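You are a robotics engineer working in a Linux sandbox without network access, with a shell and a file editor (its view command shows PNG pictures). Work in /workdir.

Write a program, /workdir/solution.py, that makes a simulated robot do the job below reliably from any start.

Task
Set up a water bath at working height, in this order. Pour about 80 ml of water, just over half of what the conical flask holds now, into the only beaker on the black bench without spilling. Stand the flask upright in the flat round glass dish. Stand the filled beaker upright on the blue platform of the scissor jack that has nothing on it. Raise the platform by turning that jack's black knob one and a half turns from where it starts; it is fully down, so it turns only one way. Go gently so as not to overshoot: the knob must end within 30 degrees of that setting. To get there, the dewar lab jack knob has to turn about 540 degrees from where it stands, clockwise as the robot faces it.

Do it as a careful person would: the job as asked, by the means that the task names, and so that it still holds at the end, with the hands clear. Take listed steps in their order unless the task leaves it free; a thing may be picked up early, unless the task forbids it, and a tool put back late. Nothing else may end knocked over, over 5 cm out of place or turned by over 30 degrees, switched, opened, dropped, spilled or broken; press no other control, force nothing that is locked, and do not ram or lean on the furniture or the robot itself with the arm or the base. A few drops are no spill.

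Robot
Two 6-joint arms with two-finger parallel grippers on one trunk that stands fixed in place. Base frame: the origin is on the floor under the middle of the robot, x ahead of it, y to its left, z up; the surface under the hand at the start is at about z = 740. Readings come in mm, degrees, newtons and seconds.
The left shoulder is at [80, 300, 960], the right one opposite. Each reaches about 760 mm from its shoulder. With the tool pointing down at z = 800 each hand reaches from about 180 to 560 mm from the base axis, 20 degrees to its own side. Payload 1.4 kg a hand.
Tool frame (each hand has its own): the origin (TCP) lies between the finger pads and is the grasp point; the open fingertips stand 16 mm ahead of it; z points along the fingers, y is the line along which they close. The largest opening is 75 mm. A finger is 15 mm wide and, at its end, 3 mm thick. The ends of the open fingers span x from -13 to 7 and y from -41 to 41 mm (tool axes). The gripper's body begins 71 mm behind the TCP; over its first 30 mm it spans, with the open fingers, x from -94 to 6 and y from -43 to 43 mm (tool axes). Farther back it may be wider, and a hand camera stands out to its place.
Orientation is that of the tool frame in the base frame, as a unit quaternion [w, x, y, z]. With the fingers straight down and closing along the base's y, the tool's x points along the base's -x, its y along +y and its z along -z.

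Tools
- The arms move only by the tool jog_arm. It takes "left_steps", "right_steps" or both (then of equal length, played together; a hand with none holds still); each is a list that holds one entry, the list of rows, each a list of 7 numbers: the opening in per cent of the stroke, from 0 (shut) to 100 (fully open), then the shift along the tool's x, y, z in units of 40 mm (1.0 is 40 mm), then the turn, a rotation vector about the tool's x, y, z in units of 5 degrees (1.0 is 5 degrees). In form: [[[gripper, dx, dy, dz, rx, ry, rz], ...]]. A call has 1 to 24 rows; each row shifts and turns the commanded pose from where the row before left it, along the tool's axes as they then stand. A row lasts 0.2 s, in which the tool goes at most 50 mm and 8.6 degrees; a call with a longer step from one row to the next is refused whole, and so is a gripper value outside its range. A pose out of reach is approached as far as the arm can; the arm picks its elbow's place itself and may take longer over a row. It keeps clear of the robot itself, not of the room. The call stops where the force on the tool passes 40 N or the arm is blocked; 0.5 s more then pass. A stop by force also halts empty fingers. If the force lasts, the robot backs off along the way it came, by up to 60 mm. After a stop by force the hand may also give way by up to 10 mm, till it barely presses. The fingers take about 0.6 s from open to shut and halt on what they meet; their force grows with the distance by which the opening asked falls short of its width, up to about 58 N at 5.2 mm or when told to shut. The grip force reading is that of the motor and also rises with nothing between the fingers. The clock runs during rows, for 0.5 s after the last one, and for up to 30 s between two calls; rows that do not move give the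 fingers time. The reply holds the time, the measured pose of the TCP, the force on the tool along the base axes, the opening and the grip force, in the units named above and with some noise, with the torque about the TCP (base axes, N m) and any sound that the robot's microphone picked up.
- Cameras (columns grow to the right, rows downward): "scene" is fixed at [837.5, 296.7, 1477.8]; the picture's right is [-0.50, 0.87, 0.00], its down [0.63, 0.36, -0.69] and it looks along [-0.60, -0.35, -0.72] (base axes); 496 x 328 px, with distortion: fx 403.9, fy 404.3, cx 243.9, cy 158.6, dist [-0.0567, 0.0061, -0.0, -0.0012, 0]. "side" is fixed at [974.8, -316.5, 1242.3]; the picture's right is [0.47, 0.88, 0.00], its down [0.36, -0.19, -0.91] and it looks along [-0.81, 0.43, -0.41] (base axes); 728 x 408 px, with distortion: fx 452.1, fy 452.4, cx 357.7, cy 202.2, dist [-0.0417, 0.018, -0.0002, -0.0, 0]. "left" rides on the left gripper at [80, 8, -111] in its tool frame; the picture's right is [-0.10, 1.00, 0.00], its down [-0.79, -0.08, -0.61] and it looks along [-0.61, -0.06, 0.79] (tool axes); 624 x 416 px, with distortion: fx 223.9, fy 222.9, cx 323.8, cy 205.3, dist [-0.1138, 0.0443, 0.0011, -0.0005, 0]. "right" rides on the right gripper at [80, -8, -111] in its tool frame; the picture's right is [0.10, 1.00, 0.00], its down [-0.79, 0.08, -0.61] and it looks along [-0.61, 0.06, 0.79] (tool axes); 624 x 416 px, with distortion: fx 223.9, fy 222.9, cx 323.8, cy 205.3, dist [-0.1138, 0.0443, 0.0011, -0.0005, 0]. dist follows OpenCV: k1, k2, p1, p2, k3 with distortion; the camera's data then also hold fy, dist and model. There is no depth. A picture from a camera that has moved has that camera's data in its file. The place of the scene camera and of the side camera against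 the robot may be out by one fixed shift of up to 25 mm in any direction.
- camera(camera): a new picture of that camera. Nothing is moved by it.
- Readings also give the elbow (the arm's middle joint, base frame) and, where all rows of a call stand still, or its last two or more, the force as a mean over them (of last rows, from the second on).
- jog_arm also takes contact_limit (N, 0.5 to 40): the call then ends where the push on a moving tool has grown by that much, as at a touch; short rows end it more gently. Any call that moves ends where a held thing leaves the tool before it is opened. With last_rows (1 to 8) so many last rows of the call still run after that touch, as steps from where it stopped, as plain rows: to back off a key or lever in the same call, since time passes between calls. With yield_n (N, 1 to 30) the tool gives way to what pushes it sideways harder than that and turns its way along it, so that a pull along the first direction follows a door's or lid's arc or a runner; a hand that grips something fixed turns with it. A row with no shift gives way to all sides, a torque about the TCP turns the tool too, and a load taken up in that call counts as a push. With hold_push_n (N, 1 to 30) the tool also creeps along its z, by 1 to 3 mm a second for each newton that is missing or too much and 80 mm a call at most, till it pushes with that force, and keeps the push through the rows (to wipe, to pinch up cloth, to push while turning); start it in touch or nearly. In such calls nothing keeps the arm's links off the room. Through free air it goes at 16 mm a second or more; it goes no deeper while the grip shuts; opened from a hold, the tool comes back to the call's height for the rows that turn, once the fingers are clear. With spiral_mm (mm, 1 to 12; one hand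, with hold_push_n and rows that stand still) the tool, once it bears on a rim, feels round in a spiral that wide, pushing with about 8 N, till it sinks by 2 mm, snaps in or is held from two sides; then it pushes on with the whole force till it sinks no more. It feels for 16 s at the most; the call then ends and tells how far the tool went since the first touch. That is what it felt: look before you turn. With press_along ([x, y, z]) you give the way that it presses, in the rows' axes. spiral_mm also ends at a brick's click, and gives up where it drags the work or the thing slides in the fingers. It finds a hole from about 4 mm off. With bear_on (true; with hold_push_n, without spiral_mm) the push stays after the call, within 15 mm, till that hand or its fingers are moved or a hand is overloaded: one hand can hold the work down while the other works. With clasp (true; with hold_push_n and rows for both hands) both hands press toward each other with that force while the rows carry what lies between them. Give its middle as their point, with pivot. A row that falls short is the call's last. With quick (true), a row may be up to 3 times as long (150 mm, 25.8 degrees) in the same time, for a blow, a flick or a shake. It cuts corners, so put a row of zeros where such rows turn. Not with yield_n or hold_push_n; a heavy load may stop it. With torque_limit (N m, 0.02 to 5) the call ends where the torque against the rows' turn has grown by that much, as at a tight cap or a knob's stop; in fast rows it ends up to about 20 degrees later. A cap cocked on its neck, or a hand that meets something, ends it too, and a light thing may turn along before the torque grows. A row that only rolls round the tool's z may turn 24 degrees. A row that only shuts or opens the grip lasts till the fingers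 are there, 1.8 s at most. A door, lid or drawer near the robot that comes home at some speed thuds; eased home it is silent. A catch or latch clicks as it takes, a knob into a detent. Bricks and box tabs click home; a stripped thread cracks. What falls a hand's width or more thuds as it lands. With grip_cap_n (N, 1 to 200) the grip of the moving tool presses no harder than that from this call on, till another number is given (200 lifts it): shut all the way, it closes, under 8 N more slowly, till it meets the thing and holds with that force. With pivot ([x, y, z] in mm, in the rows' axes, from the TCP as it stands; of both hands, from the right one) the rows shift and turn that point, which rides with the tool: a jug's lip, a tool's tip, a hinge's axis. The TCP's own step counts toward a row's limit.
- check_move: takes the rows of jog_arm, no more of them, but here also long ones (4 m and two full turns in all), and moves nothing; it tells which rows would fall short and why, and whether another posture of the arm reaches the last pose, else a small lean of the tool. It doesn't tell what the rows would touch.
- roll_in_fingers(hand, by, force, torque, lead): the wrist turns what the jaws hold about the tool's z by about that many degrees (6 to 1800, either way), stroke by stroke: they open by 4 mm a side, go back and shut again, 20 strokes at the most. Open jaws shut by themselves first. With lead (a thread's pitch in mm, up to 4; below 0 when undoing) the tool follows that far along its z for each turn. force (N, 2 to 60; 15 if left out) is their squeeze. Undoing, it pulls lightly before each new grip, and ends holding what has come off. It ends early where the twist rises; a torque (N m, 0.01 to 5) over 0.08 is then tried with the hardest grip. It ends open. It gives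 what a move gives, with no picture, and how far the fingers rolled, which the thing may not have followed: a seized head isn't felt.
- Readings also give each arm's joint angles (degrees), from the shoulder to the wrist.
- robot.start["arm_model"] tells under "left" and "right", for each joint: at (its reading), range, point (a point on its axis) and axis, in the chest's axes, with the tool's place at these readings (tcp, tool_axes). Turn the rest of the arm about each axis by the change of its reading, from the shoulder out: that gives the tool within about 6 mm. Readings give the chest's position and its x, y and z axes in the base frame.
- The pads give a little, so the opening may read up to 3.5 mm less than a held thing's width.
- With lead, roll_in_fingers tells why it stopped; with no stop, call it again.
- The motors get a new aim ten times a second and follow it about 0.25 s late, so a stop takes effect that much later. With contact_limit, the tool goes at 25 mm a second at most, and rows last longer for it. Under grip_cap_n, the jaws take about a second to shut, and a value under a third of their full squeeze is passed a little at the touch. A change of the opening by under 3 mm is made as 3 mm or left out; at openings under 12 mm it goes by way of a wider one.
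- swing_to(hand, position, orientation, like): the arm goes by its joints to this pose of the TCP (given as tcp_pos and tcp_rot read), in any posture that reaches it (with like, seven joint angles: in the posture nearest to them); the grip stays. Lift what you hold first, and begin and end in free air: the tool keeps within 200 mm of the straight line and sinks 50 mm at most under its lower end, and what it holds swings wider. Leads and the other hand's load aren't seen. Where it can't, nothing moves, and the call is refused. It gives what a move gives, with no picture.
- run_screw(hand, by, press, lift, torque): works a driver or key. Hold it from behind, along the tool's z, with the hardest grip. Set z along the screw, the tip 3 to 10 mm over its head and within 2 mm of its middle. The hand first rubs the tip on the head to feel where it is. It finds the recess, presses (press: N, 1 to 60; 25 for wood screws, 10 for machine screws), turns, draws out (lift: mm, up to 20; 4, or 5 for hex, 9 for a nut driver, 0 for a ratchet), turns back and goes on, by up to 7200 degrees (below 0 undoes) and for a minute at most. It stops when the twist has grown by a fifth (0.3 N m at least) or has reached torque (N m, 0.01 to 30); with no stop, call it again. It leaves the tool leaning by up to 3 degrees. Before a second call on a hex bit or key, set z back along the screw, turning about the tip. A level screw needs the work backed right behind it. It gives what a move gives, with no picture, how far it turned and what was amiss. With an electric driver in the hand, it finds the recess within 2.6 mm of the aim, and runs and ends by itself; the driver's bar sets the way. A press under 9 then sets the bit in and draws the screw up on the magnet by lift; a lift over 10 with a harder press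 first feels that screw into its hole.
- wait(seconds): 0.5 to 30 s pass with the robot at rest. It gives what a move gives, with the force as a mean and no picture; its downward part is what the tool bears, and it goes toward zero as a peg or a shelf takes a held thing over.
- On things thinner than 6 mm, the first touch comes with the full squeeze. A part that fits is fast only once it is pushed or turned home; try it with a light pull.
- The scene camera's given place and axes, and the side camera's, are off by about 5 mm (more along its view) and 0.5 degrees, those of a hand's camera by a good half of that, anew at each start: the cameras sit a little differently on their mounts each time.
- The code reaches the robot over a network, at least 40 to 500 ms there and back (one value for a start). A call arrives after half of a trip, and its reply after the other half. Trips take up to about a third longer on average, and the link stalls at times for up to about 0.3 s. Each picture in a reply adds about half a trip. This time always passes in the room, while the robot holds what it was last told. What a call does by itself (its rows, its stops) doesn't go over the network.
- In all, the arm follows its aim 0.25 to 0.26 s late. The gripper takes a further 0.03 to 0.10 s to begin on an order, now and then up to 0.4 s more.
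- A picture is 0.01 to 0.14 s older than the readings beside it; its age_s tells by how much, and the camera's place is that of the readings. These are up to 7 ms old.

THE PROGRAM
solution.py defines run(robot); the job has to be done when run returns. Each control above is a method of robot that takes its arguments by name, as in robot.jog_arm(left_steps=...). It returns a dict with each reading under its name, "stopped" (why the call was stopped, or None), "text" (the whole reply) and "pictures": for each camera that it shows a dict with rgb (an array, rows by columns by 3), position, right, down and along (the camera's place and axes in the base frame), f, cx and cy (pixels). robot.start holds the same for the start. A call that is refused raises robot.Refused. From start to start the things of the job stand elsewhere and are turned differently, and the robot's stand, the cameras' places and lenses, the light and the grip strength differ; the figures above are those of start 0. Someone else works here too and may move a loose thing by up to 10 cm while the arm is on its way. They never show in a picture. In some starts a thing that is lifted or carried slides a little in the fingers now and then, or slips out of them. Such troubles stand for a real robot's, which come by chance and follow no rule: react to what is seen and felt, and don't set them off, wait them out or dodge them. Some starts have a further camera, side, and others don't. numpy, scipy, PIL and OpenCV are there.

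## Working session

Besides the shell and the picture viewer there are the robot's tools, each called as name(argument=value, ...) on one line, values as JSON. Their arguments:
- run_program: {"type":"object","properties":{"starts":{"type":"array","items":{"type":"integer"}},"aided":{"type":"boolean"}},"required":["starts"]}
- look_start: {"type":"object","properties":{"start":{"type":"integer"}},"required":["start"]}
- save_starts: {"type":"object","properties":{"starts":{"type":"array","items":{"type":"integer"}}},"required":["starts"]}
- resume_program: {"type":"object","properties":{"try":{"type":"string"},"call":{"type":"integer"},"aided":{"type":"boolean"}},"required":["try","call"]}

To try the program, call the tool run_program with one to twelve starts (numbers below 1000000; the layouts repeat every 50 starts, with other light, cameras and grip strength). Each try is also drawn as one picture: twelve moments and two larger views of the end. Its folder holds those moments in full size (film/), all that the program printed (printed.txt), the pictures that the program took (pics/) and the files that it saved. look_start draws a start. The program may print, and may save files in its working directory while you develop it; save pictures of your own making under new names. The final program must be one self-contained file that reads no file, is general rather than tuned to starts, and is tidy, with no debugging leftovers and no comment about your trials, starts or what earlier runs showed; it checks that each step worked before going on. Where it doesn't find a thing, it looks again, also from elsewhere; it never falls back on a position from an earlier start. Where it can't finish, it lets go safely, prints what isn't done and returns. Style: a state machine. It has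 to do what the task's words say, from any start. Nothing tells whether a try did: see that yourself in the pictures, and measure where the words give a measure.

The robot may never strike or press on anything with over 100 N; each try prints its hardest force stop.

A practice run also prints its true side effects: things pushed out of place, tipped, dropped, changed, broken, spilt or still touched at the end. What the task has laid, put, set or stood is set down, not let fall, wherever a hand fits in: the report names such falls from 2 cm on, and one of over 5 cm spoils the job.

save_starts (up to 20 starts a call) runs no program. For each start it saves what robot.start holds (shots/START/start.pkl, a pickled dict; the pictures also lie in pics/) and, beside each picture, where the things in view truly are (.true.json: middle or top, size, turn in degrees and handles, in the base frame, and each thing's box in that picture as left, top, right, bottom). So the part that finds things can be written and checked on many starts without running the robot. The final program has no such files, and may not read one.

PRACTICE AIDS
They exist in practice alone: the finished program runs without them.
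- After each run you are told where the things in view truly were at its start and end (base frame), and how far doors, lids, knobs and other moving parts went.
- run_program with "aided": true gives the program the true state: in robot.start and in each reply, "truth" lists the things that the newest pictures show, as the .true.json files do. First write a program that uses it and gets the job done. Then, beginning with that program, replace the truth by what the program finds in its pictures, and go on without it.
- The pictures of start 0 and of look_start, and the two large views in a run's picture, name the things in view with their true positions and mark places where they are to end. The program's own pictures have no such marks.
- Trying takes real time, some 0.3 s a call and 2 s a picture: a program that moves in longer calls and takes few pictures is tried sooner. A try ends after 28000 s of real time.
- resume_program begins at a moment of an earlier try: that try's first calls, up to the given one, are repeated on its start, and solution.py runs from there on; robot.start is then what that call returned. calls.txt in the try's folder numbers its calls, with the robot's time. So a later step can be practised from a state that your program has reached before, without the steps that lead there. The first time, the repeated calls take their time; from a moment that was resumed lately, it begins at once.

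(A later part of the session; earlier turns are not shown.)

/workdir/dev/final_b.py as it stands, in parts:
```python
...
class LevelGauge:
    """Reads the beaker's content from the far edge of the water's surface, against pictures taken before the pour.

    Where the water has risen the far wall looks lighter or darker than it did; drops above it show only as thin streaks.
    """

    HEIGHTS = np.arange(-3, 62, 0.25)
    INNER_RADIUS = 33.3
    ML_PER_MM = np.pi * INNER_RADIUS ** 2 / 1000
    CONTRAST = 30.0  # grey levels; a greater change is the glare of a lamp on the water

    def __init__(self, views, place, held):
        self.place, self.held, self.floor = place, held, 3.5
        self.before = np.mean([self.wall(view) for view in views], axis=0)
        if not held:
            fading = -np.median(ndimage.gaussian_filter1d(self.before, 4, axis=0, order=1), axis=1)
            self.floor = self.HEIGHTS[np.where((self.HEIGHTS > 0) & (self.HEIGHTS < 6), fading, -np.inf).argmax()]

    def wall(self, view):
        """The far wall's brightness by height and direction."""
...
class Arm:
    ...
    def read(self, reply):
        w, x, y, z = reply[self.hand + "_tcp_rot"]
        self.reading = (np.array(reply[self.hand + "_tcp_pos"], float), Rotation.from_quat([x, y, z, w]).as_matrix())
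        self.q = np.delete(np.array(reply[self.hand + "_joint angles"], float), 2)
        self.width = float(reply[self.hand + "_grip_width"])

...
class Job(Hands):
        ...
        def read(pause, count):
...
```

```bash
cd /workdir && python3 - <<'EOF'
p='src/p3_glass.py'
s=open(p).read()
a='''    CONTRAST = 30.0  # grey levels; a greater change is the glare of a lamp on the water
'''
b='''    CONTRAST = 30.0  # grey levels; a greater change is the glare of a lamp on the water
    ZERO = 1.0  # mm from the visible edge of the beaker's floor up to the scale's zero
'''
assert s.count(a)==1
s=s.replace(a,b)
a='''        self.place, self.held, self.floor = place, held, 3.5
'''
b='''        self.place, self.held, self.floor = place, held, 3.5 + self.ZERO
'''
assert s.count(a)==1
s=s.replace(a,b)
a='''            self.floor = self.HEIGHTS[np.where((self.HEIGHTS > 0) & (self.HEIGHTS < 6), fading, -np.inf).argmax()]
'''
b='''            self.floor = self.HEIGHTS[np.where((self.HEIGHTS > 0) & (self.HEIGHTS < 6), fading, -np.inf).argmax()] + self.ZERO
'''
assert s.count(a)==1
s=s.replace(a,b)
open(p,'w').write(s)
EOF
./build.sh && cp solution.py dev/final_c.py && rm -rf dev/src_072 && cp -r src dev/src_072 && md5sum solution.py && diff dev/final_b.py solution.py; cat dev/level.py; awk '{ if (length($0)>m) m=length($0) } END {print m}' solution.py
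```

```text
a017af9dff6cfef2fa19e45b04ad1acc  solution.py
589a590
>     ZERO = 1.0  # mm from the visible edge of the beaker's floor up to the scale's zero
592c593
<         self.place, self.held, self.floor = place, held, 3.5
---
>         self.place, self.held, self.floor = place, held, 3.5 + self.ZERO
596c597
<             self.floor = self.HEIGHTS[np.where((self.HEIGHTS > 0) & (self.HEIGHTS < 6), fading, -np.inf).argmax()]
---
>             self.floor = self.HEIGHTS[np.where((self.HEIGHTS > 0) & (self.HEIGHTS < 6), fading, -np.inf).argmax()] + self.ZERO
"""Water level of unaided tries from their saved pictures: level.py RUN"""
exec(open('/workdir/dev/load.py').read())
import json
tiles=[]
for d in sorted(glob.glob('runs/%s_start*'%sys.argv[1])):
    C=[l.split() for l in open(d+'/calls.txt')];C=[(int(c[0]),c[3]) for c in C if len(c)>3 and c[0].isdigit()]
    waits=[n for n,k in C if k=='wait']
    if not waits: print(d,'no pour');continue
    F=sorted((f for f in glob.glob(d+'/pics/*.png') if '/000_' not in f),key=lambda f:int(f.split('/')[-1].split('_')[0]))
    cams=[n for n,k in C if k=='camera'];assert len(cams)==len(F),(len(cams),len(F));P=dict(zip(cams,F))
    def view(n):
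        f=P[n];j=json.load(open(f[:-3]+'json'));j['rgb']=cv2.imread(f)[...,::-1];v=View(f.split('_')[-1][:-4],j);v.hide_hand(75);return v
    first=sorted(n for n in P if n<waits[0])[-2:];last=sorted(n for n in P if waits[-1]<n<=waits[-1]+3)
    V=[view(n) for n in last];v=V[-1];B=[view(n) for n in first]
    ray=v.R@v.local_rays(np.array([324.,115]));c=v.p+ray*(765-v.p[2])/ray[2]
    p,m=max((BEAKER.search(V,plan_grid(c,90,4.0,z).reshape(-1,3)) for z in range(710,775,6)),key=lambda f:f[1])
    best=(m,p,np.zeros(3));ray=unit(p-v.p)
    for lean in plan_grid((0,0),6,2,0).reshape(-1,3):
        for t in range(-18,19,3):
            q,mm=BEAKER.refine([v],p+t*ray,turn(lean))
            if mm>best[0]: best=(mm,q,lean)
    m,p,lean=best
    for w in V+B: w.p,w.R=p+turn(lean).T@(w.p-p),turn(lean).T@w.R
    same=np.linalg.norm(B[0].p-v.p)<3
    ml=np.median([LevelGauge(B,p,0).millilitres(w) for w in V]) if same else np.nan
    print(d[-8:],'match %.2f'%m,'ml %.0f'%ml)
    k=4;u=v.project(p+38*UP).astype(int);im=np.mean([w.rgb[...,::-1] for w in V],0)
    im=cv2.copyMakeBorder(np.clip(255*(im/170)**0.8,0,255).astype(np.uint8),100,100,100,100,0)
    im=cv2.resize(im[u[1]+100-36:u[1]+100+44,u[0]+100-40:u[0]+100+40],None,fx=k,fy=k,interpolation=cv2.INTER_CUBIC)
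    for vol,col in((70,(0,255,0)),(90,(0,0,255))):
        for a0 in(-60,-8,44):
            pts=[p+33.3*heading(azimuth(p-v.p)+a)+(3.5+vol/LevelGauge.ML_PER_MM)*UP for a in np.linspace(a0,a0+16,4)]
            cv2.polylines(im,[((v.project(np.array(pts))-u+[40,36]+.5)*k).astype(np.int32)],False,col,1)
    cv2.putText(im,'%s %.0f'%(d[-3:],ml),(4,16),0,.55,(0,255,255),1);tiles.append(im)
tiles+=[tiles[0]*0]*(-len(tiles)%4)
cv2.imwrite('/tmp/level.png',np.vstack([np.hstack(tiles[i:i+4]) for i in range(0,len(tiles),4)]))
134
```

run_program(starts=[212,213,214,215,216,217,218,219,220,221,222,223], aided=false)

```text
start 212: the program ran to its end; ended at 989 s after 525 calls; force stops 0; side effects: none; picture: runs/072_start212/film.png
truly, at the start (base frame, mm): conical flask middle [566.0, -171.0, 812.0], turned -86.0 degrees; lab beaker middle [342.0, 174.0, 787.0], turned -22.0 degrees; petri dish middle [452.0, -189.0, 747.0], turned 89.0 degrees; dewar lab jack top top [530.0, 0.0, 796.0], turned -90.0 degrees; dewar lab jack knob middle [433.0, 0.0, 768.0], turned to -0.0 degrees (shut 0.0, open 5040.0); lid middle [590.0, 360.0, 829.0], turned -90.0 degrees; silica sand jar middle [590.0, 360.0, 786.0], turned -90.0 degrees; wiping cloth middle [407.0, 478.0, 741.0], its own corners [[284.0, 604.0, 741.0], [280.0, 365.0, 741.0], [521.0, 358.0, 741.0], [526.0, 597.0, 741.0]], 100% lying open; soapy water tray middle [578.0, -400.0, 761.0], turned -90.0 degrees; lid middle [590.0, 440.0, 829.0], turned -90.0 degrees; silica gel jar middle [590.0, 440.0, 786.0], turned -90.0 degrees; front organiser lid middle [697.0, 277.0, 896.0], turned to -0.0 degrees (shut 0.0, open 100.0); lab thermometer middle [310.0, -550.0, 745.0], turned -90.0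 degrees; dewar lab jack thrust collar middle [440.0, 0.0, 768.0], slid to -0.0 (shut -2.0, open 70.0); marker pen middle [380.0, -600.0, 749.0], turned -90.0 degrees; dewar lab jack lower inner arm middle [486.0, 0.0, 764.0], turned to -0.0 degrees (shut -2.0, open 62.0)
truly, at the end (base frame, mm): conical flask middle [454.0, -190.0, 824.0], turned -90.0 degrees; lab beaker middle [526.0, -3.0, 857.0], turned 13.0 degrees; petri dish middle [454.0, -190.0, 747.0], turned 88.0 degrees; dewar lab jack top top [528.0, 0.0, 809.0], turned -90.0 degrees; dewar lab jack knob middle [432.0, 0.0, 775.0], turned to 539.5 degrees (shut 0.0, open 5040.0); lid middle [590.0, 360.0, 829.0], turned -90.0 degrees; lid middle [590.0, 440.0, 829.0], turned -90.0 degrees; front organiser lid middle [697.0, 277.0, 896.0], turned to -0.0 degrees (shut 0.0, open 100.0); silica sand jar middle [590.0, 360.0, 786.0], turned -90.0 degrees; silica gel jar middle [590.0, 440.0, 786.0], turned -90.0 degrees; soapy water tray middle [578.0, -400.0, 761.0], turned -90.0 degrees; wiping cloth middle [407.0, 478.0, 741.0], its own corners [[284.0, 604.0, 741.0], [280.0, 365.0, 741.0], [521.0, 358.0, 741.0], [526.0, 597.0, 741.0]], 100% lying open; slit foam collar middle [765.0, -386.0, 907.0]; second organiser lid middle [754.0, 277.0, 896.0], turned to -0.0 degrees (shut 0.0, open 100.0); foam pad middle [762.0, -384.0, 882.0]; lab thermometer middle [310.0, -550.0, 745.0], turned -90.0 degrees
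truly, parts that move: dewar lab jack knob turns from 0 (shut) to 5040 (open) degrees: -0 at the start, -0 to 539.5 on the way, 539.5 at the end; front organiser lid turns from 0 (shut) to 100 (open) degrees: -0 at the start, -0 to -0 on the way, -0 at the end; dewar lab jack thrust collar slides from -2 (shut) to 70 (open) mm: -0 at the start, -0 to 6.8 on the way, 6.8 at the end; dewar lab jack lower inner arm turns from -2 (shut) to 62 (open) degrees: -0 at the start, -0 to 2.4 on the way, 2.4 at the end; second organiser lid turns from 0 (shut) to 100 (open) degrees: -0 at the start, -0 to -0 on the way, -0 at the end; dewar lab jack platform slides from 0 (shut) to 126 (open) mm: -0 at the start, -0 to 13.5 on the way, 13.5 at the end; dewar lab jack upper outer arm turns from -2 (shut) to 62 (open) degrees: -0 at the start, -0 to 4.8 on the way, 4.8 at the end; dewar lab jack lower outer arm turns from -2 (shut) to 62 (open) degrees: -0 at the start, -0 to 4.8 on the way, 4.8 at the end
Trouble: the flask has slid in the fingers

start 213: the program ran to its end; ended at 1539 s after 903 calls; force stops 0; side effects: beaker a tipped; spilled 56 ml or g; spilled 19 ml, which were soaked up; something was spilt; picture: runs/072_start213/film.png
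truly, at the start (base frame, mm): conical flask middle [586.0, -129.0, 812.0], turned 77.0 degrees; lab beaker middle [493.0, 279.0, 787.0], turned -26.0 degrees; petri dish middle [455.0, -320.0, 747.0], turned -112.0 degrees; dewar lab jack top top [580.0, 50.0, 796.0], turned -90.0 degrees; dewar lab jack knob middle [483.0, 50.0, 768.0], turned to -0.0 degrees (shut 0.0, open 5040.0); lab thermometer middle [360.0, -500.0, 745.0], turned -90.0 degrees; soapy water tray middle [628.0, -350.0, 761.0], turned -90.0 degrees; lid middle [640.0, 410.0, 829.0], turned -90.0 degrees; wiping cloth middle [457.0, 528.0, 741.0], its own corners [[334.0, 654.0, 741.0], [330.0, 415.0, 741.0], [571.0, 408.0, 741.0], [576.0, 647.0, 741.0]], 100% lying open; silica sand jar middle [640.0, 410.0, 786.0], turned -90.0 degrees; marker pen middle [430.0, -550.0, 749.0], turned -90.0 degrees; dewar lab jack thrust collar middle [490.0, 50.0, 768.0], slid to -0.0 (shut -2.0, open 70.0); dewar lab jack lower inner arm middle [536.0, 50.0, 764.0], turned to -0.0 degrees (shut -2.0, open 62.0); dewar lab jack upper inner arm middle [548.0, 50.0, 779.0], turned to -0.0 degrees (shut -2.0, open 62.0); dewar lab jack platform middle [580.0, 50.0, 793.0], slid to -0.0 (shut 0.0, open 126.0); silica gel jar middle [640.0, 490.0, 786.0], turned -90.0 degrees
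truly, at the end (base frame, mm): conical flask middle [455.0, -322.0, 824.0], turned 54.0 degrees; lab beaker middle [515.0, 300.0, 773.0], turned -54.0 degrees; petri dish middle [455.0, -322.0, 747.0], turned -112.0 degrees; dewar lab jack top top [580.0, 50.0, 796.0], turned -90.0 degrees; dewar lab jack knob middle [483.0, 50.0, 768.0], turned to -0.0 degrees (shut 0.0, open 5040.0); lid middle [640.0, 490.0, 829.0], turned -90.0 degrees; lab thermometer middle [360.0, -500.0, 745.0], turned -90.0 degrees; soapy water tray middle [628.0, -350.0, 761.0], turned -90.0 degrees; marker pen middle [430.0, -550.0, 749.0], turned -90.0 degrees; front organiser lid middle [747.0, 327.0, 896.0], turned to -0.0 degrees (shut 0.0, open 100.0); silica sand jar middle [640.0, 410.0, 786.0], turned -90.0 degrees; wiping cloth middle [457.0, 528.0, 741.0], its own corners [[334.0, 654.0, 741.0], [330.0, 415.0, 741.0], [571.0, 408.0, 741.0], [576.0, 647.0, 741.0]], 100% lying open; silica gel jar middle [640.0, 490.0, 786.0], turned -90.0 degrees; centring ring middle [746.0, 327.0, 832.0], turned -10.0 degrees; centring ring middle [744.0, 275.0, 832.0], turned 30.0 degrees; slit foam collar middle [815.0, -336.0, 907.0]
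truly, parts that move: dewar lab jack knob turns from 0 (shut) to 5040 (open) degrees: -0 at the start, -0 to -0 on the way, -0 at the end; dewar lab jack thrust collar slides from -2 (shut) to 70 (open) mm: -0 at the start, -0 to -0 on the way, -0 at the end; dewar lab jack lower inner arm turns from -2 (shut) to 62 (open) degrees: -0 at the start, -0 to -0 on the way, -0 at the end; dewar lab jack upper inner arm turns from -2 (shut) to 62 (open) degrees: -0 at the start, -0 to -0 on the way, -0 at the end; dewar lab jack platform slides from 0 (shut) to 126 (open) mm: -0 at the start, -0 to -0 on the way, -0 at the end; front organiser lid turns from 0 (shut) to 100 (open) degrees: -0 at the start, -0 to -0 on the way, -0 at the end; dewar lab jack upper outer arm turns from -2 (shut) to 62 (open) degrees: -0 at the start, -0 to -0 on the way, -0 at the end; dewar lab jack lower outer arm turns from -2 (shut) to 62 (open) degrees: -0 at the start, -0 to -0 on the way, -0 at the end
Trouble: the beaker has slid in the fingers
Trouble: the left arm was stopped: stopped in row 3 (left hand): the held thing left the tool; the commanded pose is now the measured one
Trouble: not found: the beaker
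Trouble: not found: the beaker
Trouble: not found: the beaker
Trouble: not found: the beaker
Trouble: not found: the beaker
Trouble: not found: the beaker
Trouble: not found: the beaker
Trouble: not found: the beaker
Not done: standing the beaker on the jack
Not done: turning the knob

start 214: the program ran to its end; ended at 617 s after 454 calls; force stops 0; side effects: none; picture: runs/072_start214/film.png
truly, at the start (base frame, mm): conical flask middle [611.0, -181.0, 812.0], turned 119.0 degrees; lab beaker middle [377.0, 164.0, 787.0], turned -134.0 degrees; petri dish middle [421.0, -295.0, 747.0], turned -109.0 degrees; dewar lab jack top top [580.0, 0.0, 796.0], turned -90.0 degrees; dewar lab jack knob middle [483.0, 0.0, 768.0], turned to -0.0 degrees (shut 0.0, open 5040.0); wiping cloth middle [457.0, 478.0, 741.0], its own corners [[334.0, 604.0, 741.0], [330.0, 365.0, 741.0], [571.0, 358.0, 741.0], [576.0, 597.0, 741.0]], 100% lying open; lid middle [640.0, 360.0, 829.0], turned -90.0 degrees; silica sand jar middle [640.0, 360.0, 786.0], turned -90.0 degrees; soapy water tray middle [628.0, -400.0, 761.0], turned -90.0 degrees; lid middle [640.0, 440.0, 829.0], turned -90.0 degrees; lab thermometer middle [360.0, -550.0, 745.0], turned -90.0 degrees; silica gel jar middle [640.0, 440.0, 786.0], turned -90.0 degrees; marker pen middle [430.0, -600.0, 749.0], turned -90.0 degrees; dewar lab jack thrust collar middle [490.0, 0.0, 768.0], slid to -0.0 (shut -2.0, open 70.0); front organiser lid middle [747.0, 277.0, 896.0], turned to -0.0 degrees (shut 0.0, open 100.0); dewar lab jack lower inner arm middle [536.0, 0.0, 764.0], turned to -0.0 degrees (shut -2.0, open 62.0)
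truly, at the end (base frame, mm): conical flask middle [421.0, -297.0, 824.0], turned 107.0 degrees; lab beaker middle [578.0, 1.0, 857.0], turned -99.0 degrees; petri dish middle [421.0, -297.0, 747.0], turned -110.0 degrees; dewar lab jack top top [579.0, 0.0, 809.0], turned -90.0 degrees; dewar lab jack knob middle [483.0, 0.0, 775.0], turned to 540.0 degrees (shut 0.0, open 5040.0); lid middle [640.0, 360.0, 829.0], turned -90.0 degrees; lid middle [640.0, 440.0, 829.0], turned -90.0 degrees; wiping cloth middle [457.0, 478.0, 741.0], its own corners [[334.0, 604.0, 741.0], [330.0, 365.0, 741.0], [571.0, 358.0, 741.0], [576.0, 597.0, 741.0]], 100% lying open; silica sand jar middle [640.0, 360.0, 786.0], turned -90.0 degrees; silica gel jar middle [640.0, 440.0, 786.0], turned -90.0 degrees; front organiser lid middle [747.0, 277.0, 896.0], turned to -0.0 degrees (shut 0.0, open 100.0); soapy water tray middle [628.0, -400.0, 761.0], turned -90.0 degrees; lab thermometer middle [360.0, -550.0, 745.0], turned -90.0 degrees; marker pen middle [430.0, -600.0, 749.0], turned -90.0 degrees; second organiser lid middle [804.0, 277.0, 896.0], turned to -0.0 degrees (shut 0.0, open 100.0); slit foam collar middle [815.0, -386.0, 907.0]
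truly, parts that move: dewar lab jack knob turns from 0 (shut) to 5040 (open) degrees: -0 at the start, -0 to 540 on the way, 540 at the end; dewar lab jack thrust collar slides from -2 (shut) to 70 (open) mm: -0 at the start, -0 to 6.8 on the way, 6.8 at the end; front organiser lid turns from 0 (shut) to 100 (open) degrees: -0 at the start, -0 to -0 on the way, -0 at the end; dewar lab jack lower inner arm turns from -2 (shut) to 62 (open) degrees: -0 at the start, -0 to 2.4 on the way, 2.4 at the end; dewar lab jack upper inner arm turns from -2 (shut) to 62 (open) degrees: -0 at the start, -0 to 4.9 on the way, 4.9 at the end; dewar lab jack platform slides from 0 (shut) to 126 (open) mm: -0 at the start, -0 to 13.5 on the way, 13.5 at the end; dewar lab jack upper outer arm turns from -2 (shut) to 62 (open) degrees: -0 at the start, -0 to 4.9 on the way, 4.9 at the end; dewar lab jack lower outer arm turns from -2 (shut) to 62 (open) degrees: -0 at the start, -0 to 4.9 on the way, 4.9 at the end

start 215: the program ran to its end; ended at 751 s after 545 calls; force stops 0; side effects: none; picture: runs/072_start215/film.png
truly, at the start (base frame, mm): conical flask middle [408.0, -220.0, 812.0], turned -138.0 degrees; lab beaker middle [610.0, 271.0, 787.0], turned 134.0 degrees; petri dish middle [293.0, -148.0, 747.0], turned -29.0 degrees; dewar lab jack top top [587.0, -21.0, 796.0], turned -135.0 degrees; dewar lab jack knob middle [518.0, 47.0, 768.0], turned to -0.0 degrees (shut 0.0, open 5040.0); soapy water tray middle [338.0, -338.0, 761.0], turned -135.0 degrees; foam pad middle [480.0, -457.0, 882.0]; ultrasonic cleaner start key middle [538.0, -386.0, 815.0], slid to -0.0 (shut 0.0, open 2.0); slit foam collar middle [480.0, -461.0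, 907.0]; ultrasonic cleaner lid middle [471.0, -465.0, 867.0], turned to -0.0 degrees (shut 0.0, open 100.0); ultrasonic cleaner middle [479.0, -470.0, 802.0], turned -136.0 degrees; spare lead plug middle [584.0, -383.0, 748.0], turned -135.0 degrees; method sheet middle [664.0, -304.0, 740.0], its own corners [[639.0, -149.0, 740.0], [509.0, -276.0, 740.0], [688.0, -460.0, 740.0], [818.0, -333.0, 740.0]], 100% lying open; measuring jug middle [205.0, -559.0, 812.0], turned -115.0 degrees; steel ferrule middle [709.0, -359.0, 744.0], turned -135.0 degrees; dewar lab jack upper outer arm middle [609.0, -44.0, 779.0], turned to -0.0 degrees (shut -2.0, open 62.0)
truly, at the end (base frame, mm): conical flask middle [295.0, -151.0, 824.0], turned -128.0 degrees; lab beaker middle [590.0, -21.0, 857.0], turned 103.0 degrees; petri dish middle [296.0, -151.0, 747.0], turned -31.0 degrees; dewar lab jack top top [586.0, -20.0, 809.0], turned -135.0 degrees; dewar lab jack knob middle [518.0, 48.0, 775.0], turned to 538.0 degrees (shut 0.0, open 5040.0); slit foam collar middle [480.0, -461.0, 907.0]; foam pad middle [480.0, -457.0, 882.0]; ultrasonic cleaner lid middle [471.0, -465.0, 867.0], turned to -0.0 degrees (shut 0.0, open 100.0); ultrasonic cleaner start key middle [538.0, -386.0, 815.0], slid to -0.0 (shut 0.0, open 2.0); ultrasonic cleaner middle [479.0, -470.0, 802.0], turned -136.0 degrees; soapy water tray middle [338.0, -338.0, 761.0], turned -135.0 degrees; lower rod holder bolt middle [627.0, -628.0, 1075.0], turned to 0.0 degrees (shut 0.0, open 360.0); lower rod holder middle [601.0, -654.0, 1078.0], slid to 0.0 (shut 0.0, open 170.0); spare lead plug middle [584.0, -383.0, 748.0], turned -135.0 degrees; measuring jug middle [205.0, -559.0, 812.0], turned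 -115.0 degrees; method sheet middle [664.0, -304.0, 740.0], its own corners [[639.0, -149.0, 740.0], [509.0, -276.0, 740.0], [688.0, -460.0, 740.0], [818.0, -333.0, 740.0]], 100% lying open
truly, parts that move: dewar lab jack knob turns from 0 (shut) to 5040 (open) degrees: -0 at the start, -0 to 538 on the way, 538 at the end; ultrasonic cleaner start key slides from 0 (shut) to 2 (open) mm: -0 at the start, -0 to -0 on the way, -0 at the end; ultrasonic cleaner lid turns from 0 (shut) to 100 (open) degrees: -0 at the start, -0 to -0 on the way, -0 at the end; dewar lab jack upper outer arm turns from -2 (shut) to 62 (open) degrees: -0 at the start, -0 to 4.8 on the way, 4.8 at the end; dewar lab jack platform slides from 0 (shut) to 126 (open) mm: -0 at the start, -0 to 13.4 on the way, 13.4 at the end; dewar lab jack upper inner arm turns from -2 (shut) to 62 (open) degrees: -0 at the start, -0 to 4.8 on the way, 4.8 at the end; dewar lab jack lower inner arm turns from -2 (shut) to 62 (open) degrees: -0 at the start, -0 to 2.4 on the way, 2.4 at the end; dewar lab jack lower outer arm turns from -2 (shut) to 62 (open) degrees: -0 at the start, -0 to 4.8 on the way, 4.8 at the end
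Trouble: the beaker has slid in the fingers

start 216: the program ran to its end; ended at 735 s after 486 calls; force stops 0; side effects: none; picture: runs/072_start216/film.png
truly, at the start (base frame, mm): conical flask middle [645.0, -257.0, 812.0], turned 83.0 degrees; lab beaker middle [485.0, 166.0, 787.0], turned 25.0 degrees; petri dish middle [432.0, -437.0, 747.0], turned -78.0 degrees; dewar lab jack top top [580.0, -50.0, 796.0], turned -90.0 degrees; dewar lab jack knob middle [483.0, -50.0, 768.0], turned to -0.0 degrees (shut 0.0, open 5040.0); wiping cloth middle [457.0, 428.0, 741.0], its own corners [[334.0, 554.0, 741.0], [330.0, 315.0, 741.0], [571.0, 308.0, 741.0], [576.0, 547.0, 741.0]], 100% lying open; lid middle [640.0, 310.0, 829.0], turned -90.0 degrees; lid middle [640.0, 390.0, 829.0], turned -90.0 degrees; silica sand jar middle [640.0, 310.0, 786.0], turned -90.0 degrees; silica gel jar middle [640.0, 390.0, 786.0], turned -90.0 degrees; dewar lab jack thrust collar middle [490.0, -50.0, 768.0], slid to -0.0 (shut -2.0, open 70.0); soapy water tray middle [628.0, -450.0, 761.0], turned -90.0 degrees; dewar lab jack lower inner arm middle [536.0, -50.0, 764.0], turned to -0.0 degrees (shut -2.0, open 62.0); dewar lab jack upper inner arm middle [548.0, -50.0, 779.0], turned to -0.0 degrees (shut -2.0, open 62.0); dewar lab jack platform middle [580.0, -50.0, 793.0], slid to -0.0 (shut 0.0, open 126.0); lab thermometer middle [360.0, -600.0, 745.0], turned -90.0 degrees
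truly, at the end (base frame, mm): conical flask middle [435.0, -435.0, 824.0], turned 59.0 degrees; lab beaker middle [575.0, -53.0, 857.0], turned 8.0 degrees; petri dish middle [435.0, -435.0, 747.0], turned -79.0 degrees; dewar lab jack top top [579.0, -50.0, 809.0], turned -90.0 degrees; dewar lab jack knob middle [483.0, -50.0, 775.0], turned to 536.3 degrees (shut 0.0, open 5040.0); lid middle [640.0, 390.0, 829.0], turned -90.0 degrees; lid middle [640.0, 310.0, 829.0], turned -90.0 degrees; wiping cloth middle [457.0, 428.0, 741.0], its own corners [[334.0, 554.0, 741.0], [330.0, 315.0, 741.0], [571.0, 308.0, 741.0], [576.0, 547.0, 741.0]], 100% lying open; silica gel jar middle [640.0, 390.0, 786.0], turned -90.0 degrees; silica sand jar middle [640.0, 310.0, 786.0], turned -90.0 degrees; front organiser lid middle [747.0, 227.0, 896.0], turned to -0.0 degrees (shut 0.0, open 100.0); soapy water tray middle [628.0, -450.0, 761.0], turned -90.0 degrees; lab thermometer middle [360.0, -600.0, 745.0], turned -90.0 degrees; dewar lab jack thrust collar middle [490.0, -50.0, 775.0], slid to 6.8 (shut -2.0, open 70.0); dewar lab jack platform middle [579.0, -50.0, 806.0], slid to 13.4 (shut 0.0, open 126.0); dewar lab jack upper inner arm middle [548.0, -50.0, 791.0], turned to 4.8 degrees (shut -2.0, open 62.0)
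truly, parts that move: dewar lab jack knob turns from 0 (shut) to 5040 (open) degrees: -0 at the start, -0 to 536.3 on the way, 536.3 at the end; dewar lab jack thrust collar slides from -2 (shut) to 70 (open) mm: -0 at the start, -0 to 6.8 on the way, 6.8 at the end; dewar lab jack lower inner arm turns from -2 (shut) to 62 (open) degrees: -0 at the start, -0 to 2.4 on the way, 2.4 at the end; dewar lab jack upper inner arm turns from -2 (shut) to 62 (open) degrees: -0 at the start, -0 to 4.8 on the way, 4.8 at the end; dewar lab jack platform slides from 0 (shut) to 126 (open) mm: -0 at the start, -0 to 13.4 on the way, 13.4 at the end; front organiser lid turns from 0 (shut) to 100 (open) degrees: -0 at the start, -0 to -0 on the way, -0 at the end; dewar lab jack upper outer arm turns from -2 (shut) to 62 (open) degrees: -0 at the start, -0 to 4.8 on the way, 4.8 at the end; dewar lab jack lower outer arm turns from -2 (shut) to 62 (open) degrees: -0 at the start, -0 to 4.8 on the way, 4.8 at the end

start 217: the program ran to its end; ended at 671 s after 445 calls; force stops 0; side effects: none; picture: runs/072_start217/film.png
truly, at the start (base frame, mm): conical flask middle [562.0, -192.0, 812.0], turned -72.0 degrees; lab beaker middle [322.0, 186.0, 787.0], turned -136.0 degrees; petri dish middle [335.0, -267.0, 747.0], turned -9.0 degrees; dewar lab jack top top [530.0, 0.0, 796.0], turned -90.0 degrees; dewar lab jack knob middle [433.0, 0.0, 768.0], turned to -0.0 degrees (shut 0.0, open 5040.0); lid middle [590.0, 360.0, 829.0], turned -90.0 degrees; silica sand jar middle [590.0, 360.0, 786.0], turned -90.0 degrees; wiping cloth middle [407.0, 478.0, 741.0], its own corners [[284.0, 604.0, 741.0], [280.0, 365.0, 741.0], [521.0, 358.0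, 741.0], [526.0, 597.0, 741.0]], 100% lying open; soapy water tray middle [578.0, -400.0, 761.0], turned -90.0 degrees; lid middle [590.0, 440.0, 829.0], turned -90.0 degrees; silica gel jar middle [590.0, 440.0, 786.0], turned -90.0 degrees; front organiser lid middle [697.0, 277.0, 896.0], turned to -0.0 degrees (shut 0.0, open 100.0); lab thermometer middle [310.0, -550.0, 745.0], turned -90.0 degrees; dewar lab jack thrust collar middle [440.0, 0.0, 768.0], slid to -0.0 (shut -2.0, open 70.0); marker pen middle [380.0, -600.0, 749.0], turned -90.0 degrees; dewar lab jack lower inner arm middle [486.0, 0.0, 764.0], turned to -0.0 degrees (shut -2.0, open 62.0)
truly, at the end (base frame, mm): conical flask middle [337.0, -266.0, 824.0], turned -93.0 degrees; lab beaker middle [532.0, 0.0, 857.0], turned -95.0 degrees; petri dish middle [337.0, -266.0, 747.0], turned -11.0 degrees; dewar lab jack top top [530.0, 0.0, 809.0], turned -90.0 degrees; dewar lab jack knob middle [434.0, 0.0, 775.0], turned to 538.3 degrees (shut 0.0, open 5040.0); lid middle [590.0, 360.0, 829.0], turned -90.0 degrees; lid middle [590.0, 440.0, 829.0], turned -90.0 degrees; front organiser lid middle [697.0, 277.0, 896.0], turned to -0.0 degrees (shut 0.0, open 100.0); silica sand jar middle [590.0, 360.0, 786.0], turned -90.0 degrees; wiping cloth middle [407.0, 478.0, 741.0], its own corners [[284.0, 604.0, 741.0], [280.0, 365.0, 741.0], [521.0, 358.0, 741.0], [526.0, 597.0, 741.0]], 100% lying open; soapy water tray middle [578.0, -400.0, 761.0], turned -90.0 degrees; slit foam collar middle [765.0, -386.0, 907.0]; second organiser lid middle [754.0, 277.0, 896.0], turned to -0.0 degrees (shut 0.0, open 100.0); foam pad middle [762.0, -384.0, 882.0]; lab thermometer middle [310.0, -550.0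, 745.0], turned -90.0 degrees; ultrasonic cleaner lid middle [762.0, -396.0, 867.0], turned to -0.0 degrees (shut 0.0, open 100.0)
truly, parts that move: dewar lab jack knob turns from 0 (shut) to 5040 (open) degrees: -0 at the start, -0 to 538.3 on the way, 538.3 at the end; front organiser lid turns from 0 (shut) to 100 (open) degrees: -0 at the start, -0 to -0 on the way, -0 at the end; dewar lab jack thrust collar slides from -2 (shut) to 70 (open) mm: -0 at the start, -0 to 6.8 on the way, 6.8 at the end; dewar lab jack lower inner arm turns from -2 (shut) to 62 (open) degrees: -0 at the start, -0 to 2.4 on the way, 2.4 at the end; second organiser lid turns from 0 (shut) to 100 (open) degrees: -0 at the start, -0 to -0 on the way, -0 at the end; dewar lab jack platform slides from 0 (shut) to 126 (open) mm: -0 at the start, -0 to 13.5 on the way, 13.5 at the end; dewar lab jack upper outer arm turns from -2 (shut) to 62 (open) degrees: -0 at the start, -0 to 4.8 on the way, 4.8 at the end; dewar lab jack lower outer arm turns from -2 (shut) to 62 (open) degrees: -0 at the start, -0 to 4.8 on the way, 4.8 at the end

start 218: the program ran to its end; ended at 631 s after 447 calls; force stops 0; side effects: none; picture: runs/072_start218/film.png
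truly, at the start (base frame, mm): conical flask middle [646.0, -244.0, 812.0], turned -149.0 degrees; lab beaker middle [389.0, 191.0, 787.0], turned 56.0 degrees; petri dish middle [438.0, -220.0, 747.0], turned 69.0 degrees; dewar lab jack top top [580.0, -50.0, 796.0], turned -90.0 degrees; dewar lab jack knob middle [483.0, -50.0, 768.0], turned to -0.0 degrees (shut 0.0, open 5040.0); wiping cloth middle [457.0, 428.0, 741.0], its own corners [[334.0, 554.0, 741.0], [330.0, 315.0, 741.0], [571.0, 308.0, 741.0], [576.0, 547.0, 741.0]], 100% lying open; lid middle [640.0, 310.0, 829.0], turned -90.0 degrees; lid middle [640.0, 390.0, 829.0], turned -90.0 degrees; silica sand jar middle [640.0, 310.0, 786.0], turned -90.0 degrees; silica gel jar middle [640.0, 390.0, 786.0], turned -90.0 degrees; dewar lab jack thrust collar middle [490.0, -50.0, 768.0], slid to -0.0 (shut -2.0, open 70.0); soapy water tray middle [628.0, -450.0, 761.0], turned -90.0 degrees; dewar lab jack lower inner arm middle [536.0, -50.0, 764.0], turned to -0.0 degrees (shut -2.0, open 62.0); dewar lab jack upper inner arm middle [548.0, -50.0, 779.0], turned to -0.0 degrees (shut -2.0, open 62.0); dewar lab jack platform middle [580.0, -50.0, 793.0], slid to -0.0 (shut 0.0, open 126.0); lab thermometer middle [360.0, -600.0, 745.0], turned -90.0 degrees
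truly, at the end (base frame, mm): conical flask middle [439.0, -222.0, 824.0], turned -143.0 degrees; lab beaker middle [576.0, -54.0, 857.0], turned 70.0 degrees; petri dish middle [439.0, -222.0, 747.0], turned 66.0 degrees; dewar lab jack top top [577.0, -50.0, 809.0], turned -90.0 degrees; dewar lab jack knob middle [481.0, -50.0, 775.0], turned to 539.3 degrees (shut 0.0, open 5040.0); lid middle [640.0, 390.0, 829.0], turned -90.0 degrees; lid middle [640.0, 310.0, 829.0], turned -90.0 degrees; wiping cloth middle [457.0, 428.0, 741.0], its own corners [[334.0, 554.0, 741.0], [330.0, 315.0, 741.0], [571.0, 308.0, 741.0], [576.0, 547.0, 741.0]], 100% lying open; silica gel jar middle [640.0, 390.0, 786.0], turned -90.0 degrees; silica sand jar middle [640.0, 310.0, 786.0], turned -90.0 degrees; soapy water tray middle [628.0, -450.0, 761.0], turned -90.0 degrees; front organiser lid middle [747.0, 227.0, 896.0], turned to -0.0 degrees (shut 0.0, open 100.0); lab thermometer middle [360.0, -600.0, 745.0], turned -90.0 degrees; dewar lab jack thrust collar middle [488.0, -50.0, 775.0], slid to 6.8 (shut -2.0, open 70.0); dewar lab jack platform middle [577.0, -50.0, 807.0], slid to 13.5 (shut 0.0, open 126.0); dewar lab jack upper inner arm middle [546.0, -50.0, 791.0], turned to 4.8 degrees (shut -2.0, open 62.0)
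truly, parts that move: dewar lab jack knob turns from 0 (shut) to 5040 (open) degrees: -0 at the start, -0 to 539.3 on the way, 539.3 at the end; dewar lab jack thrust collar slides from -2 (shut) to 70 (open) mm: -0 at the start, -0 to 6.8 on the way, 6.8 at the end; dewar lab jack lower inner arm turns from -2 (shut) to 62 (open) degrees: -0 at the start, -0 to 2.4 on the way, 2.4 at the end; dewar lab jack upper inner arm turns from -2 (shut) to 62 (open) degrees: -0 at the start, -0 to 4.8 on the way, 4.8 at the end; dewar lab jack platform slides from 0 (shut) to 126 (open) mm: -0 at the start, -0 to 13.5 on the way, 13.5 at the end; front organiser lid turns from 0 (shut) to 100 (open) degrees: -0 at the start, -0 to -0 on the way, -0 at the end; dewar lab jack upper outer arm turns from -2 (shut) to 62 (open) degrees: -0 at the start, -0 to 4.8 on the way, 4.8 at the end; dewar lab jack lower outer arm turns from -2 (shut) to 62 (open) degrees: -0 at the start, -0 to 4.8 on the way, 4.8 at the end

start 219: the program ran to its end; ended at 977 s after 700 calls; force stops 0; side effects: none; picture: runs/072_start219/film.png
truly, at the start (base frame, mm): conical flask middle [456.0, -299.0, 812.0], turned 32.0 degrees; lab beaker middle [644.0, 164.0, 787.0], turned -80.0 degrees; petri dish middle [340.0, -161.0, 747.0], turned 81.0 degrees; dewar lab jack top top [587.0, -163.0, 796.0], turned -135.0 degrees; dewar lab jack knob middle [518.0, -94.0, 768.0], turned to -0.0 degrees (shut 0.0, open 5040.0); soapy water tray middle [338.0, -479.0, 761.0], turned -135.0 degrees; dewar lab jack platform middle [587.0, -163.0, 793.0], slid to -0.0 (shut 0.0, open 126.0); dewar lab jack upper inner arm middle [565.0, -140.0, 779.0], turned to -0.0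 degrees (shut -2.0, open 62.0); dewar lab jack lower inner arm middle [556.0, -132.0, 764.0], turned to -0.0 degrees (shut -2.0, open 62.0); dewar lab jack upper outer arm middle [609.0, -185.0, 779.0], turned to -0.0 degrees (shut -2.0, open 62.0); dewar lab jack thrust collar middle [524.0, -99.0, 768.0], slid to -0.0 (shut -2.0, open 70.0); dewar lab jack lower outer arm middle [618.0, -193.0, 764.0], turned to -0.0 degrees (shut -2.0, open 62.0); dewar lab jack middle [587.0, -163.0, 748.0], turned -135.0 degrees; ultrasonic cleaner start key middle [538.0, -528.0, 815.0], slid to -0.0 (shut 0.0, open 2.0); foam pad middle [480.0, -599.0, 882.0]; slit foam collar middle [480.0, -602.0, 907.0]
truly, at the end (base frame, mm): conical flask middle [342.0, -156.0, 824.0], turned 61.0 degrees; lab beaker middle [592.0, -160.0, 857.0], turned -101.0 degrees; petri dish middle [342.0, -156.0, 747.0], turned 80.0 degrees; dewar lab jack top top [587.0, -163.0, 809.0], turned -135.0 degrees; dewar lab jack knob middle [519.0, -95.0, 775.0], turned to 537.7 degrees (shut 0.0, open 5040.0); slit foam collar middle [480.0, -602.0, 907.0]; foam pad middle [480.0, -599.0, 882.0]; ultrasonic cleaner lid middle [471.0, -606.0, 867.0], turned to -0.0 degrees (shut 0.0, open 100.0); ultrasonic cleaner start key middle [538.0, -528.0, 815.0], slid to -0.0 (shut 0.0, open 2.0); soapy water tray middle [338.0, -479.0, 761.0], turned -135.0 degrees; dewar lab jack platform middle [587.0, -163.0, 807.0], slid to 13.4 (shut 0.0, open 126.0); dewar lab jack upper outer arm middle [610.0, -186.0, 791.0], turned to 4.8 degrees (shut -2.0, open 62.0); dewar lab jack upper inner arm middle [565.0, -141.0, 791.0], turned to 4.8 degrees (shut -2.0, open 62.0); ultrasonic cleaner middle [479.0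, -612.0, 802.0], turned -136.0 degrees; dewar lab jack lower outer arm middle [618.0, -194.0, 770.0], turned to 4.8 degrees (shut -2.0, open 62.0); dewar lab jack lower inner arm middle [557.0, -133.0, 770.0], turned to 2.4 degrees (shut -2.0, open 62.0)
truly, parts that move: dewar lab jack knob turns from 0 (shut) to 5040 (open) degrees: -0 at the start, -0 to 537.7 on the way, 537.7 at the end; dewar lab jack platform slides from 0 (shut) to 126 (open) mm: -0 at the start, -0 to 13.4 on the way, 13.4 at the end; dewar lab jack upper inner arm turns from -2 (shut) to 62 (open) degrees: -0 at the start, -0 to 4.8 on the way, 4.8 at the end; dewar lab jack lower inner arm turns from -2 (shut) to 62 (open) degrees: -0 at the start, -0 to 2.4 on the way, 2.4 at the end; dewar lab jack upper outer arm turns from -2 (shut) to 62 (open) degrees: -0 at the start, -0 to 4.8 on the way, 4.8 at the end; dewar lab jack thrust collar slides from -2 (shut) to 70 (open) mm: -0 at the start, -0 to 6.8 on the way, 6.8 at the end; dewar lab jack lower outer arm turns from -2 (shut) to 62 (open) degrees: -0 at the start, -0 to 4.8 on the way, 4.8 at the end; ultrasonic cleaner start key slides from 0 (shut) to 2 (open) mm: -0 at the start, -0 to -0 on the way, -0 at the end
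Trouble: the beaker is not seen on the platform
Trouble: the beaker has slid in the fingers

start 220: the program ran to its end; ended at 888 s after 563 calls; force stops 0; side effects: none; picture: runs/072_start220/film.png
truly, at the start (base frame, mm): conical flask middle [633.0, -197.0, 812.0], turned -83.0 degrees; lab beaker middle [539.0, 292.0, 787.0], turned 69.0 degrees; petri dish middle [489.0, -342.0, 747.0], turned -56.0 degrees; dewar lab jack top top [580.0, 0.0, 796.0], turned -90.0 degrees; dewar lab jack knob middle [483.0, 0.0, 768.0], turned to -0.0 degrees (shut 0.0, open 5040.0); wiping cloth middle [457.0, 478.0, 741.0], its own corners [[334.0, 604.0, 741.0], [330.0, 365.0, 741.0], [571.0, 358.0, 741.0], [576.0, 597.0, 741.0]], 100% lying open; lid middle [640.0, 360.0, 829.0], turned -90.0 degrees; silica sand jar middle [640.0, 360.0, 786.0], turned -90.0 degrees; soapy water tray middle [628.0, -400.0, 761.0], turned -90.0 degrees; lid middle [640.0, 440.0, 829.0], turned -90.0 degrees; lab thermometer middle [360.0, -550.0, 745.0], turned -90.0 degrees; silica gel jar middle [640.0, 440.0, 786.0], turned -90.0 degrees; marker pen middle [430.0, -600.0, 749.0], turned -90.0 degrees; dewar lab jack thrust collar middle [490.0, 0.0, 768.0], slid to -0.0 (shut -2.0, open 70.0); front organiser lid middle [747.0, 277.0, 896.0], turned to -0.0 degrees (shut 0.0, open 100.0); dewar lab jack lower inner arm middle [536.0, 0.0, 764.0], turned to -0.0 degrees (shut -2.0, open 62.0)
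truly, at the end (base frame, mm): conical flask middle [492.0, -344.0, 824.0], turned -111.0 degrees; lab beaker middle [578.0, 0.0, 857.0], turned 44.0 degrees; petri dish middle [493.0, -344.0, 747.0], turned -57.0 degrees; dewar lab jack top top [580.0, 0.0, 809.0], turned -90.0 degrees; dewar lab jack knob middle [484.0, 0.0, 775.0], turned to 538.8 degrees (shut 0.0, open 5040.0); lid middle [640.0, 360.0, 829.0], turned -90.0 degrees; lid middle [640.0, 440.0, 829.0], turned -90.0 degrees; wiping cloth middle [457.0, 478.0, 741.0], its own corners [[334.0, 604.0, 741.0], [330.0, 365.0, 741.0], [571.0, 358.0, 741.0], [576.0, 597.0, 741.0]], 100% lying open; silica sand jar middle [640.0, 360.0, 786.0], turned -90.0 degrees; soapy water tray middle [628.0, -400.0, 761.0], turned -90.0 degrees; lab thermometer middle [360.0, -550.0, 745.0], turned -90.0 degrees; front organiser lid middle [747.0, 277.0, 896.0], turned to -0.0 degrees (shut 0.0, open 100.0); silica gel jar middle [640.0, 440.0, 786.0], turned -90.0 degrees; marker pen middle [430.0, -600.0, 749.0], turned -90.0 degrees; slit foam collar middle [815.0, -386.0, 907.0]; foam pad middle [812.0, -384.0, 882.0]
truly, parts that move: dewar lab jack knob turns from 0 (shut) to 5040 (open) degrees: -0 at the start, -0 to 538.8 on the way, 538.8 at the end; dewar lab jack thrust collar slides from -2 (shut) to 70 (open) mm: -0 at the start, -0 to -0 on the way, -0 at the end; front organiser lid turns from 0 (shut) to 100 (open) degrees: -0 at the start, -0 to -0 on the way, -0 at the end; dewar lab jack lower inner arm turns from -2 (shut) to 62 (open) degrees: -0 at the start, -0 to 2.4 on the way, 2.4 at the end; dewar lab jack upper inner arm turns from -2 (shut) to 62 (open) degrees: -0 at the start, -0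 to 4.8 on the way, 4.8 at the end; dewar lab jack platform slides from 0 (shut) to 126 (open) mm: -0 at the start, -0 to 13.5 on the way, 13.5 at the end; dewar lab jack upper outer arm turns from -2 (shut) to 62 (open) degrees: -0 at the start, -0 to 4.8 on the way, 4.8 at the end; dewar lab jack lower outer arm turns from -2 (shut) to 62 (open) degrees: -0 at the start, -0 to 4.8 on the way, 4.8 at the end
Trouble: the right arm was stopped: stopped in row 3 (right hand): the held thing left the tool; the commanded pose is now the measured one

start 221: the program ran to its end; ended at 677 s after 469 calls; force stops 0; side effects: none; picture: runs/072_start221/film.png
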